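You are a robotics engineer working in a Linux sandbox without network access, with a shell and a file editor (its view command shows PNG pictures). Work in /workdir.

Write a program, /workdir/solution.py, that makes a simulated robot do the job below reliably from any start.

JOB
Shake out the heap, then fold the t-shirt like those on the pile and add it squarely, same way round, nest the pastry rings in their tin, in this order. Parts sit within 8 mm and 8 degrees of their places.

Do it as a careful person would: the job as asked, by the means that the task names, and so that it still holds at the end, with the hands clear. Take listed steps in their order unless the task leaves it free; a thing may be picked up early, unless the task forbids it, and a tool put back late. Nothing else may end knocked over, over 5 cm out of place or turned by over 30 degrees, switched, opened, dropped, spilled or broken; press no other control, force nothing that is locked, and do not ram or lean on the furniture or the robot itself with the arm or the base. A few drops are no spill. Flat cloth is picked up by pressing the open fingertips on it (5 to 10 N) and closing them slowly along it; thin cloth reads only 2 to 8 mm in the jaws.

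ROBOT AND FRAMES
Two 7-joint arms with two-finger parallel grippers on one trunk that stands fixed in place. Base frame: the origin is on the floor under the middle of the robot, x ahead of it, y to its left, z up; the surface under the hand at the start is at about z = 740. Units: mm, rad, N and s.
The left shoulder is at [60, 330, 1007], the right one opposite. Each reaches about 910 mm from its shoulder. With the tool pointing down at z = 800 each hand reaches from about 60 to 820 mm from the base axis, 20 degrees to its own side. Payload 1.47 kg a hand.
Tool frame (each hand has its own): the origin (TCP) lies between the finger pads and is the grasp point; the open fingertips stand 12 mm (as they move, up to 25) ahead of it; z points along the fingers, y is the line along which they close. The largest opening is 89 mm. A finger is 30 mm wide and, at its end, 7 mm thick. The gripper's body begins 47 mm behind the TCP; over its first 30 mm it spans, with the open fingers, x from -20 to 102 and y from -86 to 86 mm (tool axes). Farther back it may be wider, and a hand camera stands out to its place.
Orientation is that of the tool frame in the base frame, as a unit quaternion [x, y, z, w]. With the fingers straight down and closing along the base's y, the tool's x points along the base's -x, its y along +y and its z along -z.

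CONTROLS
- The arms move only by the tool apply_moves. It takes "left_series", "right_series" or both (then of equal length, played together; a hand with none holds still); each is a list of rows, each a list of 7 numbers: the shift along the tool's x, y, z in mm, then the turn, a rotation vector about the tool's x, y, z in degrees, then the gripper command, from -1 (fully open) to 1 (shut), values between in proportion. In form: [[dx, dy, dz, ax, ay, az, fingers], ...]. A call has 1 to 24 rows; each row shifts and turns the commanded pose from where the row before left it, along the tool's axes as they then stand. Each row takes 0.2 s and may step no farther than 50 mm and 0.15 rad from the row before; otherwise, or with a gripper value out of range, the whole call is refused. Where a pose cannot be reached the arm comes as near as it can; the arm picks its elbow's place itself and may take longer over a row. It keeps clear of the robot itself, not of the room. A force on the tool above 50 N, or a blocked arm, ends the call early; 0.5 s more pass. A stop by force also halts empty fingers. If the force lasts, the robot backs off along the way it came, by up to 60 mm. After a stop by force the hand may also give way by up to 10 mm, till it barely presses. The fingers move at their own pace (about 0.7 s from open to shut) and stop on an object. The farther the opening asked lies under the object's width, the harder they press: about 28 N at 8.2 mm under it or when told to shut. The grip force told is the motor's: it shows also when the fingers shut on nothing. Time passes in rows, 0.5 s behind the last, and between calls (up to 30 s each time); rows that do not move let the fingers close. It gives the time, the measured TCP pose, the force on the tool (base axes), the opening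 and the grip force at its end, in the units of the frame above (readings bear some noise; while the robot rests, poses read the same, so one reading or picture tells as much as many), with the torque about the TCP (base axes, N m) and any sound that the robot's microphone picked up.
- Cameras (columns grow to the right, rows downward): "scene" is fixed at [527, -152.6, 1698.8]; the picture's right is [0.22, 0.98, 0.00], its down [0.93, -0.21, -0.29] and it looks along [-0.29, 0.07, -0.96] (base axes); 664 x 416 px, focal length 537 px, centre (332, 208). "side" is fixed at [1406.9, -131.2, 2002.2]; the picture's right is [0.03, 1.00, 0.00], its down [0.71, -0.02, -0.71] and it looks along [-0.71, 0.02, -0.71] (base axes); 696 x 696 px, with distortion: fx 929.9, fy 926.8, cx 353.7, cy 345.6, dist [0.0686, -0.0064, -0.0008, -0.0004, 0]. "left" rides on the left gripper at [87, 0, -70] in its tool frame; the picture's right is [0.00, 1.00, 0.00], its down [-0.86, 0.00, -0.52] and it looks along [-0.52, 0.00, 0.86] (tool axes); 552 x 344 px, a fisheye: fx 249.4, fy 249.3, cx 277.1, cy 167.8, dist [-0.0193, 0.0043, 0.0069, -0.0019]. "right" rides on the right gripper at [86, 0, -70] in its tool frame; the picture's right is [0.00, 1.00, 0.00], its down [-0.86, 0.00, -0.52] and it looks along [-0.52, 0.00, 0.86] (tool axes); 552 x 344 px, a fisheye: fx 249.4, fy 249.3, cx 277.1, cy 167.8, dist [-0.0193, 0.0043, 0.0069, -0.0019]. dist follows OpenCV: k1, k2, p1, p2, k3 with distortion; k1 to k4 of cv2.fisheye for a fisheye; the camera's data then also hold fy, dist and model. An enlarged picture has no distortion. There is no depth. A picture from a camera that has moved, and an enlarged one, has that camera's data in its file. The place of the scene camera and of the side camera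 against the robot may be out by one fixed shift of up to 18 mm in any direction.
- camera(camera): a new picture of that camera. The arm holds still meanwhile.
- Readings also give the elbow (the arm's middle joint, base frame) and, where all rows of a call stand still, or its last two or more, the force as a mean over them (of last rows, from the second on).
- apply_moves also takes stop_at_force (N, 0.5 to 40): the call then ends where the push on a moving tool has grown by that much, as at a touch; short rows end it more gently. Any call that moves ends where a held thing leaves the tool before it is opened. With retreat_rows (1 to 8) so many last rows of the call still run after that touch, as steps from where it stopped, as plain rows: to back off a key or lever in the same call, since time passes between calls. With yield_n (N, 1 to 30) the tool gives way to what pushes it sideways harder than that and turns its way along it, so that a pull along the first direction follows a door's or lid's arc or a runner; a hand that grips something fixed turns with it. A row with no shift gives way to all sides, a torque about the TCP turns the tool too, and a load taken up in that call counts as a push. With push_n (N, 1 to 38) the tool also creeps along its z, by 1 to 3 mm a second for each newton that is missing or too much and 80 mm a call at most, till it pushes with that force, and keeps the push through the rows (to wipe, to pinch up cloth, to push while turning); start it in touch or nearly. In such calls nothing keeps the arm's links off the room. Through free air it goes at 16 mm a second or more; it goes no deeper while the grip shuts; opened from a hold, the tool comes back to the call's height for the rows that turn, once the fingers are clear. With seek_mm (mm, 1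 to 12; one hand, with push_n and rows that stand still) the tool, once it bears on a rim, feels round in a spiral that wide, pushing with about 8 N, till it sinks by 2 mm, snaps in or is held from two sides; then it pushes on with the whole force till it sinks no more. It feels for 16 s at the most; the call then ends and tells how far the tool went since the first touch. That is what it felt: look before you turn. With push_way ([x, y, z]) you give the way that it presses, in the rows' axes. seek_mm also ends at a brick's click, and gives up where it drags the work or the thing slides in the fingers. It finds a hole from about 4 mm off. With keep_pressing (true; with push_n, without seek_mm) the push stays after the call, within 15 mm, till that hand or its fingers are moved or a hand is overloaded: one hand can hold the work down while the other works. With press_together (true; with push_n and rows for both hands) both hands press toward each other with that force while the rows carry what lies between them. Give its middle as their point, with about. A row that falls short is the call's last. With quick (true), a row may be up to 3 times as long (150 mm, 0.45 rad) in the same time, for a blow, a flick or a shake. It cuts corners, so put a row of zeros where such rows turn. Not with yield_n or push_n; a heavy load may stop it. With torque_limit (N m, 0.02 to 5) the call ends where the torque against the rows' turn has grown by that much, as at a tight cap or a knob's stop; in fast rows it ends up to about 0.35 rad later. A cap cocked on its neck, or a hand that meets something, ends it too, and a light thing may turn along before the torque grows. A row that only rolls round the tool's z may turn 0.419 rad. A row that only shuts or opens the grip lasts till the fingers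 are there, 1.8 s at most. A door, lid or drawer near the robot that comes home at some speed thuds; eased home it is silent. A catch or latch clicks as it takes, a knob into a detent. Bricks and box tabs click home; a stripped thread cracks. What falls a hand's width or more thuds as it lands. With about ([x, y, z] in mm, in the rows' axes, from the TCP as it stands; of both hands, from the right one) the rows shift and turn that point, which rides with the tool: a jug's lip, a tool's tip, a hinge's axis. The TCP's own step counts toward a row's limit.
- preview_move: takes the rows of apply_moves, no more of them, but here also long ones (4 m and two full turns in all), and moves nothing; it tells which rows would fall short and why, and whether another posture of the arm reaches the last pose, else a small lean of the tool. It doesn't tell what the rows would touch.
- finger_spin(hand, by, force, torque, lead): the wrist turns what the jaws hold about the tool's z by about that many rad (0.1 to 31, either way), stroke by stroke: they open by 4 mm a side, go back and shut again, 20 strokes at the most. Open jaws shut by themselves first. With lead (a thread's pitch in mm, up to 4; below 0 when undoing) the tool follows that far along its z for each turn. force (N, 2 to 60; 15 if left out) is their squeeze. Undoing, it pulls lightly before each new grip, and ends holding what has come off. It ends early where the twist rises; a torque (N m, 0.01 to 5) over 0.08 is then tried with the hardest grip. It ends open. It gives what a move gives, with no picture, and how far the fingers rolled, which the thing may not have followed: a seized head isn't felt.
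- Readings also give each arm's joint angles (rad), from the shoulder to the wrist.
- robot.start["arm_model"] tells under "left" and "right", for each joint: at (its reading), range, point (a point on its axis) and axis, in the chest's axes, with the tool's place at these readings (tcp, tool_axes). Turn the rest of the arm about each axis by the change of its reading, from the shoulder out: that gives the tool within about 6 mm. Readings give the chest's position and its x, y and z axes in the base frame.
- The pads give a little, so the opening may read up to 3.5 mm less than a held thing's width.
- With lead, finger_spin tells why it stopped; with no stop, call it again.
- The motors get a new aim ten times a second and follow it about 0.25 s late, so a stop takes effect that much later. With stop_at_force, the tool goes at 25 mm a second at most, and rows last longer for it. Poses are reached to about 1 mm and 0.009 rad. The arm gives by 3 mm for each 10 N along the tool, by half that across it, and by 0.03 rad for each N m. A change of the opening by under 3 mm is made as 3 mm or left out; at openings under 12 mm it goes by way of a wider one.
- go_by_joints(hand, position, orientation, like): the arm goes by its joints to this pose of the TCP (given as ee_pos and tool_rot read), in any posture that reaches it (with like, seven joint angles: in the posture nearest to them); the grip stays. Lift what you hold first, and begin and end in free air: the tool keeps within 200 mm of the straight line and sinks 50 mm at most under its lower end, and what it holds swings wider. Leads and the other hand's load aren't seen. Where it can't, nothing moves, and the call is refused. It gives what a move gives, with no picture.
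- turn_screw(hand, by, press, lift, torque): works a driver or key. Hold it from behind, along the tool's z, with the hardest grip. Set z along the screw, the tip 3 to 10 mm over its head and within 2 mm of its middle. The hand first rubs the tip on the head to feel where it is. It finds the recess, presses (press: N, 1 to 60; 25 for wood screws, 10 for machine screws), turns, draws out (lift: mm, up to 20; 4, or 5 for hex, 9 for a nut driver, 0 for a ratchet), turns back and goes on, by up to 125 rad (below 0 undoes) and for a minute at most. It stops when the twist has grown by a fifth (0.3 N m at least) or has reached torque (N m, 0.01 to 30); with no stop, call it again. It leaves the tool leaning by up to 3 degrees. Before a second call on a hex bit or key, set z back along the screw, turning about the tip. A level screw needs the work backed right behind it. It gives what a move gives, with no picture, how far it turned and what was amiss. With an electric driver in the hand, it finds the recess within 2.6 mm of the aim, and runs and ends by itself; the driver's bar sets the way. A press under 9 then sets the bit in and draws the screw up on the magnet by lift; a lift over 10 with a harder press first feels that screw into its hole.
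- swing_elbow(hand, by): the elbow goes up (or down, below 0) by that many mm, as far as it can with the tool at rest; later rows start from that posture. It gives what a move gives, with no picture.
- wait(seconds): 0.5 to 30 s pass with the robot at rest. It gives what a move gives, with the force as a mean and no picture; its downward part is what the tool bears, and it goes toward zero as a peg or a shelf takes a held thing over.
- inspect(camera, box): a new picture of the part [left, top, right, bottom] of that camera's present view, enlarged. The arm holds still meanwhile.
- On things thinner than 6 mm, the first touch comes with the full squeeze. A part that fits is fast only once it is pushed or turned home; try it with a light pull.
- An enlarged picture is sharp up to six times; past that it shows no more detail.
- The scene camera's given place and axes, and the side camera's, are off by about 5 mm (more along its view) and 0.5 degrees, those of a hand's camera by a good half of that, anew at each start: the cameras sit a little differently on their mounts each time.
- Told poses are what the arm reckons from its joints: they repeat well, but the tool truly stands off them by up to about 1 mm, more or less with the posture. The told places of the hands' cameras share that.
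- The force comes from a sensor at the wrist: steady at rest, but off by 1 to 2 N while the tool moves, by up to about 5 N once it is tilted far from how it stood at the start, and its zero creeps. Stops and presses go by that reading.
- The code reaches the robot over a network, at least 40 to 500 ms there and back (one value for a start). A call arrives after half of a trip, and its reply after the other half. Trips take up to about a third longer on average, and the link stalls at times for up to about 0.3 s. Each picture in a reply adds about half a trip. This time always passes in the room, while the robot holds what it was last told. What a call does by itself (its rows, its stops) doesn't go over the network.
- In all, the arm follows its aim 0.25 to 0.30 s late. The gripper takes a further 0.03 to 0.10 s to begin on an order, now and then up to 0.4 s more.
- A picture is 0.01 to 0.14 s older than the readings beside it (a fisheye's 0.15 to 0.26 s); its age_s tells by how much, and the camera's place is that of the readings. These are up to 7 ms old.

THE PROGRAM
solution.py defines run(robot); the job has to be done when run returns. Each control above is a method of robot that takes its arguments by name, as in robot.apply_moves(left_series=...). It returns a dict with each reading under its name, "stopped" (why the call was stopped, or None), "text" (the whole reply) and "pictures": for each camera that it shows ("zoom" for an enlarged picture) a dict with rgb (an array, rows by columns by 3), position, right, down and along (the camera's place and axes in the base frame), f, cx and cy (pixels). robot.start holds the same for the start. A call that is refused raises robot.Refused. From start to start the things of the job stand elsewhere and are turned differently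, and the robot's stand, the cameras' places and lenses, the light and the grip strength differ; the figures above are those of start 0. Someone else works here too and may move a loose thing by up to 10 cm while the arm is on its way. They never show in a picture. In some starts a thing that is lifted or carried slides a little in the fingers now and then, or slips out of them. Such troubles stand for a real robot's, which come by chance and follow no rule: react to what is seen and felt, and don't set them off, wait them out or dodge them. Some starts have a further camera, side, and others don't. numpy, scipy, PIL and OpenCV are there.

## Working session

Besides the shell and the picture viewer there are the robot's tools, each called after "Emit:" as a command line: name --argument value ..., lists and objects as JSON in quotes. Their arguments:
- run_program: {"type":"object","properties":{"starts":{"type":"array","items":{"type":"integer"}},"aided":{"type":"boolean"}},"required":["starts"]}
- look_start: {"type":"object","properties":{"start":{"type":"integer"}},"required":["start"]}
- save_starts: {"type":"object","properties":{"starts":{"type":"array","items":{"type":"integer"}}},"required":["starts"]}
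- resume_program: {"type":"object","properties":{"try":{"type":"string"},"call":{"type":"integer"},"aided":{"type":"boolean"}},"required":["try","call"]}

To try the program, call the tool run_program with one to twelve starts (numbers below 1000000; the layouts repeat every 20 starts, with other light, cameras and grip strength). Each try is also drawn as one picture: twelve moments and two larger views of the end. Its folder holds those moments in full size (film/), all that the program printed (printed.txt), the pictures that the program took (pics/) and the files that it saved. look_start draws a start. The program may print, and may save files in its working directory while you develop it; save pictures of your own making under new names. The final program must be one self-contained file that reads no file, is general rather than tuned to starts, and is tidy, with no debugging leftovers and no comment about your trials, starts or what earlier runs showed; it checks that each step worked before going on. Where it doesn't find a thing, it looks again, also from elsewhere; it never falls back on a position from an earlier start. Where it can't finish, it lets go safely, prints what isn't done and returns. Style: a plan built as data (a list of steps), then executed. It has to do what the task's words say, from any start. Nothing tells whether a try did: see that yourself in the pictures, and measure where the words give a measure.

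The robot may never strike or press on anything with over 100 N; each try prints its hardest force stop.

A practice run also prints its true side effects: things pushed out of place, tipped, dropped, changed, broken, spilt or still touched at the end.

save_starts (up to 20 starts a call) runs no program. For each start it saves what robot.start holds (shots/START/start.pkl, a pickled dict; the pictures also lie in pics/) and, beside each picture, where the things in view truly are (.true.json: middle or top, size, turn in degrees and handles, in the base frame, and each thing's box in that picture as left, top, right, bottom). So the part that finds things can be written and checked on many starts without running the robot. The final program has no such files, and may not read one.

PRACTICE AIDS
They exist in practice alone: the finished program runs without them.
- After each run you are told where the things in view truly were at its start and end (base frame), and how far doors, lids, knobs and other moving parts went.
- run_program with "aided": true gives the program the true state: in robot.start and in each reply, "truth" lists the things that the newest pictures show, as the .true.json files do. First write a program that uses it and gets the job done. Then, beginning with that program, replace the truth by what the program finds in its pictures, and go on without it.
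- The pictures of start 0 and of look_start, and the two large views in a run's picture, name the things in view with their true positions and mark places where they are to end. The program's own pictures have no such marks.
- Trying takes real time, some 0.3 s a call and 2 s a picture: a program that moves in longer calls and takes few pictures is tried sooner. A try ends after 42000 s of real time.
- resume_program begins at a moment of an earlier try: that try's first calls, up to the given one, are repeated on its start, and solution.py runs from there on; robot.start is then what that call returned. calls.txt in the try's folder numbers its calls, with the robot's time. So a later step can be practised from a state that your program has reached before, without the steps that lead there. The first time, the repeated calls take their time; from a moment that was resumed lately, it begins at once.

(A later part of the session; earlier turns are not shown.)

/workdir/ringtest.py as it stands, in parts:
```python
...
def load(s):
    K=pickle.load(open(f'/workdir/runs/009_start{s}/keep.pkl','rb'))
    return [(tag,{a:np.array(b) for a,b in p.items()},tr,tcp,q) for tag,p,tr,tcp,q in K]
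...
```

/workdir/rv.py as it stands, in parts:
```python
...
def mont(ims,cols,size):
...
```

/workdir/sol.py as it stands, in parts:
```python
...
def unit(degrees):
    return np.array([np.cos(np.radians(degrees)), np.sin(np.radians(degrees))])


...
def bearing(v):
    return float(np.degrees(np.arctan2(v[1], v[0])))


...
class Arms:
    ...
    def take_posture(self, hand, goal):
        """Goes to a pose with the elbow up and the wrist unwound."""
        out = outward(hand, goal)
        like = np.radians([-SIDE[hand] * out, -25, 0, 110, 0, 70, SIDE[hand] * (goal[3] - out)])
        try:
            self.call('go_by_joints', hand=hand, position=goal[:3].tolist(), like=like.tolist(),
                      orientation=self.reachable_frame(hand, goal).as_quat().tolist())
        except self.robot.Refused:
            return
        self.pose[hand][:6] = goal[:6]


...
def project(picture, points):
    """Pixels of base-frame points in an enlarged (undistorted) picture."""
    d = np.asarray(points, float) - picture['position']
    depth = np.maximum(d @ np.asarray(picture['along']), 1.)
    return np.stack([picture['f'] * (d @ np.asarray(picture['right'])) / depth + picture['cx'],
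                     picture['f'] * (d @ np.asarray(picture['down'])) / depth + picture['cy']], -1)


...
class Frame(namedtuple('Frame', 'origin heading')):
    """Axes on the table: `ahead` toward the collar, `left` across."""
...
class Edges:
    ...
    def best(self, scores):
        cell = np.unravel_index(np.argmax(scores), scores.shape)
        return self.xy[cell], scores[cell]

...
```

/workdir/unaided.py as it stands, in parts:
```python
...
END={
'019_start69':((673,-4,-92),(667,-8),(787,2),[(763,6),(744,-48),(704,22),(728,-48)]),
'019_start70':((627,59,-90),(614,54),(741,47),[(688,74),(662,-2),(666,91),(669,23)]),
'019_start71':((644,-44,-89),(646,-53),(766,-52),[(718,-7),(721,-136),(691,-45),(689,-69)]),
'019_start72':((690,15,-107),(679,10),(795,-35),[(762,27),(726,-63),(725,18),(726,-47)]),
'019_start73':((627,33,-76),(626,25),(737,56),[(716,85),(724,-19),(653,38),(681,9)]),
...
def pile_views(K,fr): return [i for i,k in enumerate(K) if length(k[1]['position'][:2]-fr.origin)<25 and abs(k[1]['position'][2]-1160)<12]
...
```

```bash
cd /workdir; python3 ripple.py viz/rip22.png 021 022 2>&1 | tail -16; python3 - <<'EOF'
import cv2,glob
for r in ('022_start90','022_start96','021_start89','022_start92'):
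    f=sorted(glob.glob(f'runs/{r}/film/*.png'))
    print(r,[ (x.split('/')[-1],cv2.imread(x).shape) for x in f[-2:]], len(glob.glob(f'runs/{r}/pics/*.png')), set(x.split('_')[-1] for x in glob.glob(f'runs/{r}/pics/*.png')))
EOF
```

```text
83 near [71. 84.] strip [165. 171. 167. 166. 161.] half [224. 176.] turn -1.7 lead hem (np.float64(3.0), 165) lead fold (np.float64(3.0), 170) ripple [(3.3, 7.0), (6.8, 14.6)]
84 near [82. 89.] strip [174. 174. 176. 178. 182.] half [229. 188.] turn 3.4 lead hem (np.float64(0.1), 175) lead fold (np.float64(1.5), 180) ripple [(3.6, 7.9), (4.2, 9.7)]
85 near [ 68. 105.] strip [162. 168. 176. 178. 188.] half [226. 190.] turn -4.6 lead hem (np.float64(4.7), 161) lead fold (np.float64(1.2), 176) ripple [(2.7, 5.8), (3.7, 8.0)]
86 near [79. 90.] strip [158. 165. 167. 168. 173.] half [236. 179.] turn -0.4 lead hem (np.float64(4.0), 159) lead fold (np.float64(5.3), 173) ripple [(3.2, 8.8), (4.8, 10.0)]
87 near [ 82. 100.] strip [165. 171. 173. 175. 179.] half [228. 186.] turn -5.5 lead hem (np.float64(3.5), 163) lead fold (np.float64(1.8), 177) ripple [(3.9, 8.0), (5.4, 11.5)]
88 near [71. 93.] strip [161. 169. 173. 175. 179.] half [228. 188.] turn -4.4 lead hem (np.float64(2.9), 161) lead fold (np.float64(0.4), 176) ripple [(3.9, 7.7), (4.8, 9.8)]
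89 near [75. 90.] strip [168. 169. 173. 177. 181.] half [229. 186.] turn -6.1 lead hem (np.float64(0.1), 168) lead fold (np.float64(1.2), 177) ripple [(2.6, 5.1), (6.8, 14.1)]
90 near [92. 96.] strip [172. 180. 178. 178. 178.] half [222. 192.] turn 0.7 lead hem (np.float64(4.1), 173) lead fold (np.float64(5.7), 187) ripple [(3.9, 7.9), (9.8, 19.2)]
91 near [72. 94.] strip [153. 159. 165. 167. 171.] half [226. 178.] turn -1.8 lead hem (np.float64(2.2), 153) lead fold (np.float64(3.5), 168) ripple [(2.8, 5.7), (3.5, 7.1)]
92 near [ 81. 100.] strip [178. 184. 189. 192. 196.] half [233. 203.] turn 0.6 lead hem (np.float64(1.1), 180) lead fold (np.float64(6.2), 189) ripple [(3.1, 8.4), (3.4, 7.8)]
93 near [68. 91.] strip [151. 157. 161. 165. 169.] half [231. 183.] turn -3.3 lead hem (np.float64(0.9), 151) lead fold (np.float64(7.8), 163) ripple [(2.6, 5.0), (3.8, 9.1)]
94 near [75. 94.] strip [163. 171. 173. 178. 181.] half [228. 185.] turn -1.6 lead hem (np.float64(1.0), 165) lead fold (np.float64(4.7), 179) ripple [(3.1, 5.7), (6.3, 14.4)]
95 near [84. 88.] strip [178. 174. 178. 176. 174.] half [239. 188.] turn 1.1 lead hem (np.float64(3.4), 178) lead fold (np.float64(4.4), 179) ripple [(2.1, 3.9), (2.5, 5.2)]
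96 near [72. 90.] strip [157. 163. 165. 165. 169.] half [228. 174.] turn -0.1 lead hem (np.float64(3.3), 157) lead fold (np.float64(3.2), 164) ripple [(4.1, 8.5), (11.2, 27.4)]
022_start90 [('10_431s.png', (400, 640, 3)), ('11_516s.png', (400, 640, 3))] 45 {'side.png', 'zoom.png', 'left.png', 'right.png', 'scene.png'}
022_start96 [('10_334s.png', (400, 640, 3)), ('11_381s.png', (400, 640, 3))] 39 {'side.png', 'zoom.png', 'left.png', 'right.png', 'scene.png'}
021_start89 [('10_512s.png', (400, 640, 3)), ('11_623s.png', (400, 640, 3))] 50 {'side.png', 'zoom.png', 'left.png', 'right.png', 'scene.png'}
022_start92 [('10_278s.png', (400, 640, 3)), ('11_315s.png', (400, 640, 3))] 36 {'side.png', 'zoom.png', 'left.png', 'right.png', 'scene.png'}
```

```bash
cd /workdir; cat > relief.py <<'EOF'
"""relief.py out runs...: height of the packet's top from two of the hand camera's pictures"""
import sys,cv2,numpy as np,rv
from sol import *
from unaided import END,pile_views
def warp(p,P):
    px=project(p,P).astype(np.float32); g=np.log(p['rgb'].astype(np.float32).mean(2)+8)
    ok=(px[...,0]>2)&(px[...,1]>2)&(px[...,0]<g.shape[1]-3)&(px[...,1]<g.shape[0]-3)
    im=cv2.remap(g,px[...,0],px[...,1],cv2.INTER_LINEAR); return cv2.GaussianBlur(im,(0,0),.8)-cv2.GaussianBlur(im,(0,0),5),ok
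ims=[]
for r in sys.argv[2:]:
    K=rv.load(r); (x,y,yaw),*_=END[r]; fr=Frame(np.array([x,y],float),yaw+90.); b=pile_views(K,fr)[-1]
    A,B=K[b][1],K[b+1][1]
    u,v=np.meshgrid(np.arange(130,-131,-1.),np.arange(115,-116,-1.),indexing='ij'); xy=fr.origin+u[...,None]*fr.ahead+v[...,None]*fr.left
    zs=np.arange(770,836,1.); best=None
    across=unit(bearing(B['position']-A['position'])+90)
    for off in np.arange(-5,5.1,1.):
        S=[]
        for z in zs:
            a,oa=warp(A,np.dstack([xy,np.full(u.shape,z)])); c,oc=warp(B,np.dstack([xy+off*across,np.full(u.shape,z)]))
            G=lambda q:cv2.GaussianBlur(q,(0,0),6)
            S.append(G(a*c)/np.sqrt(G(a*a)*G(c*c)+1e-12)*oa*oc)
        S=np.array(S); m=(abs(u)<100)&(abs(v)<75)&oc; q=S.max(0)[m].mean()
        if best is None or q>best[0]: best=(q,S,m,off)
    q,S,m,off=best; H=zs[S.argmax(0)]; good=m&(S.max(0)>.55)
    print(r,'off',off,'ncc',round(q,2),'share',round(good.sum()/m.sum(),2),'cells',m.sum(),'z pct 2/10/50/90/98',np.percentile(H[good],[2,10,50,90,98]) if good.any() else None)
    col=cv2.applyColorMap(np.uint8(np.clip((H-780)*255/45,0,255)),cv2.COLORMAP_TURBO)[...,::-1]*good[...,None]
    px=project(A,np.dstack([xy,np.full(u.shape,797.)])).astype(np.float32); top=cv2.remap(A['rgb'],px[...,0],px[...,1],1)
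    px=project(B,np.dstack([xy,np.full(u.shape,797.)])).astype(np.float32); sl=cv2.remap(B['rgb'],px[...,0],px[...,1],1)
    im=np.ascontiguousarray(np.hstack([top,sl,col]).astype(np.uint8)); cv2.putText(im,r[-2:],(4,20),0,.7,(255,255,0),2); ims.append(im)
cv2.imwrite(sys.argv[1],rv.mont(ims,2,900)[...,::-1])
EOF
python3 relief.py viz/relief.png 021_start87 021_start88 021_start89 022_start90 022_start91 022_start92 022_start93 022_start94 022_start95 022_start96
```

```text
021_start87 off 1.0 ncc 0.94 share 0.97 cells 20193 z pct 2/10/50/90/98 [801. 803. 807. 810. 811.]
021_start88 off 0.0 ncc 0.93 share 1.0 cells 23709 z pct 2/10/50/90/98 [785. 796. 800. 805. 807.]
021_start89 off -1.0 ncc 0.76 share 0.82 cells 13783 z pct 2/10/50/90/98 [793. 805. 814. 818. 819.]
022_start90 off 1.0 ncc 0.91 share 0.96 cells 22810 z pct 2/10/50/90/98 [800. 804. 810. 817. 819.]
022_start91 off 0.0 ncc 0.85 share 0.94 cells 13224 z pct 2/10/50/90/98 [772. 784. 791. 798. 800.]
022_start92 off -3.0 ncc 0.88 share 0.98 cells 12169 z pct 2/10/50/90/98 [795. 796. 800. 806. 807.]
022_start93 off -2.0 ncc 0.88 share 0.93 cells 22737 z pct 2/10/50/90/98 [798. 800. 804. 809. 812.]
022_start94 off 2.0 ncc 0.88 share 0.92 cells 17591 z pct 2/10/50/90/98 [801. 803. 809. 815. 817.]
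022_start95 off 0.0 ncc 0.84 share 0.89 cells 20833 z pct 2/10/50/90/98 [789. 802. 808. 812. 814.]
022_start96 off -1.0 ncc 0.92 share 0.97 cells 23938 z pct 2/10/50/90/98 [790. 792. 796. 801. 803.]
```

View /workdir/viz/relief.png

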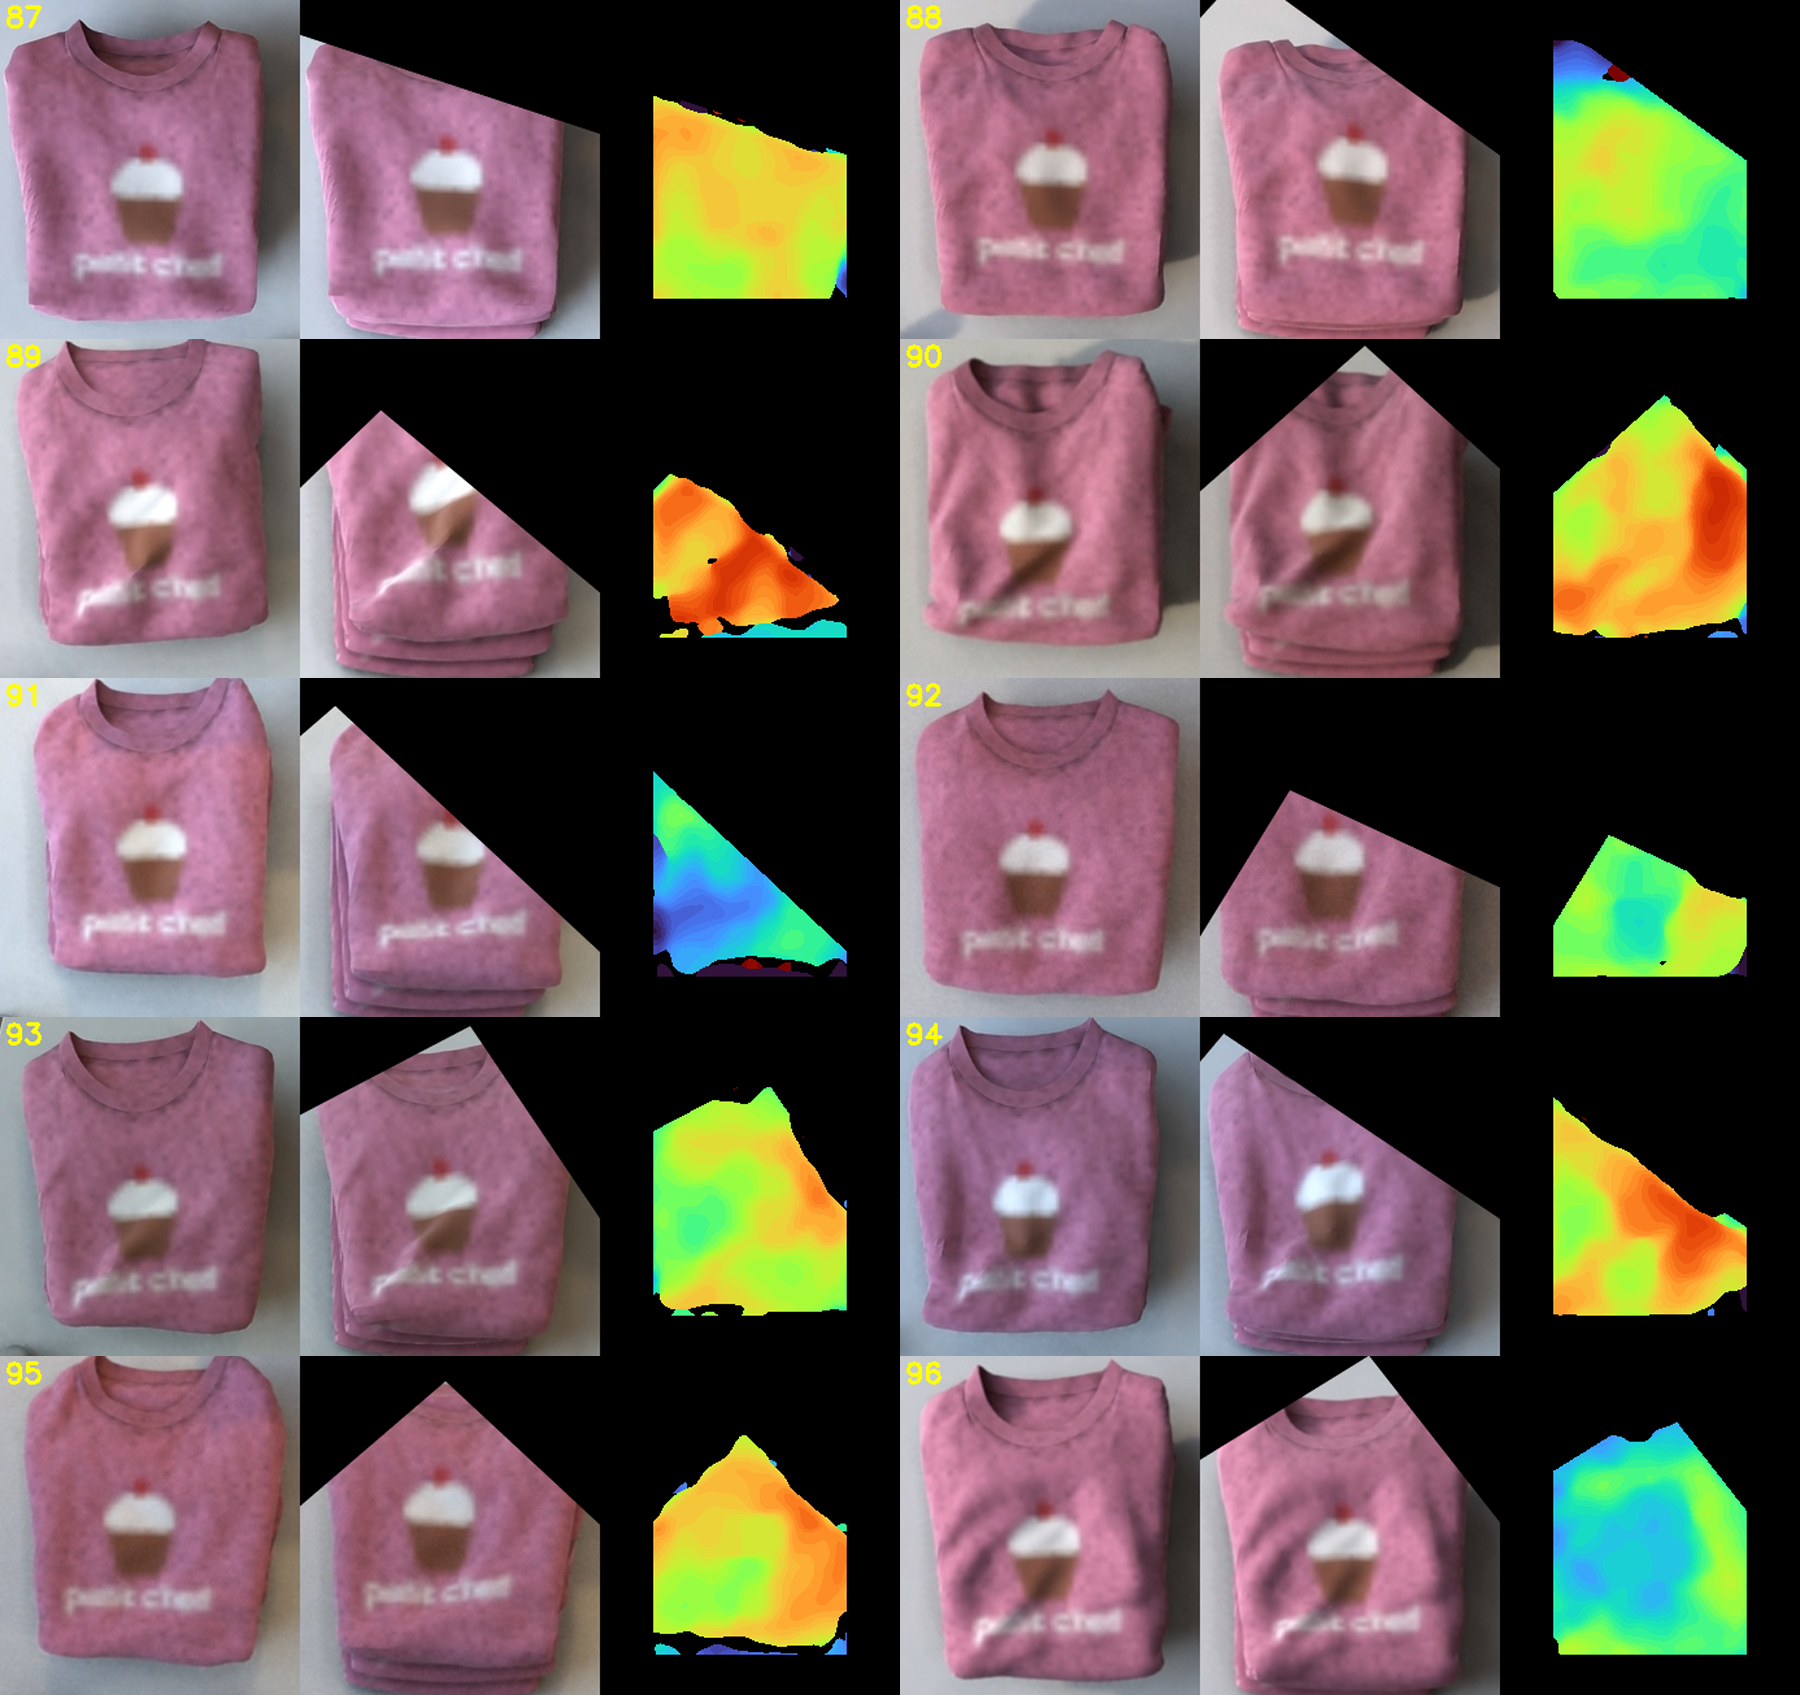

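```bash
cd /workdir; cmp solution.py runs/022_start96/solution.py && cmp solution.py runs/021_start83/solution.py && echo "same file as in the last 14 tries"; grep -nE "open\(|pickle|truth|imwrite|imread|np\.load|np\.save" solution.py; for r in runs/021_* runs/022_*; do echo "$r: $(tr '\n' '|' < $r/printed.txt | cut -c1-260)"; done
```

```text
same file as in the last 14 tries
runs/021_start83: fold its first side: the first fold does not lie right|spread the t-shirt: the hem does not show|Done.|
runs/021_start84: fold its second side: the second fold does not lie right|Done.|
runs/021_start85: Done.|
runs/021_start86: Done.|
runs/021_start87: Done.|
runs/021_start88: spread the t-shirt: stopped in row 6 (left hand): the held thing left the tool; the commanded pose is now the measured one|nest the 58 mm ring: the fingers did not get hold of the ring|Done.|
runs/021_start89: have it lie squarely: the t-shirt does not lie squarely on the pile|Done.|
runs/022_start90: take the far corner: stopped in row 9 (left hand): the held thing left the tool; the commanded pose is now the measured one|spread the t-shirt: the hem does not show|Done.|
runs/022_start91: have it lie squarely: the t-shirt does not lie squarely on the pile|Done.|
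runs/022_start92: Done.|
runs/022_start93: gauge the camera: the ring does not show from both sides|Done.|
runs/022_start94: spread the t-shirt: the cloth slipped out|spread the t-shirt: the cloth slipped out|spread the t-shirt: the hem does not show|Done.|
runs/022_start95: fold its first side: the first fold does not lie right|lay it flat: the t-shirt does not lie flat|have it lie squarely: the t-shirt does not lie squarely on the pile|nest the 39 mm ring: no ring stands where it was seen|Done.|
runs/022_start96: Done.|
```

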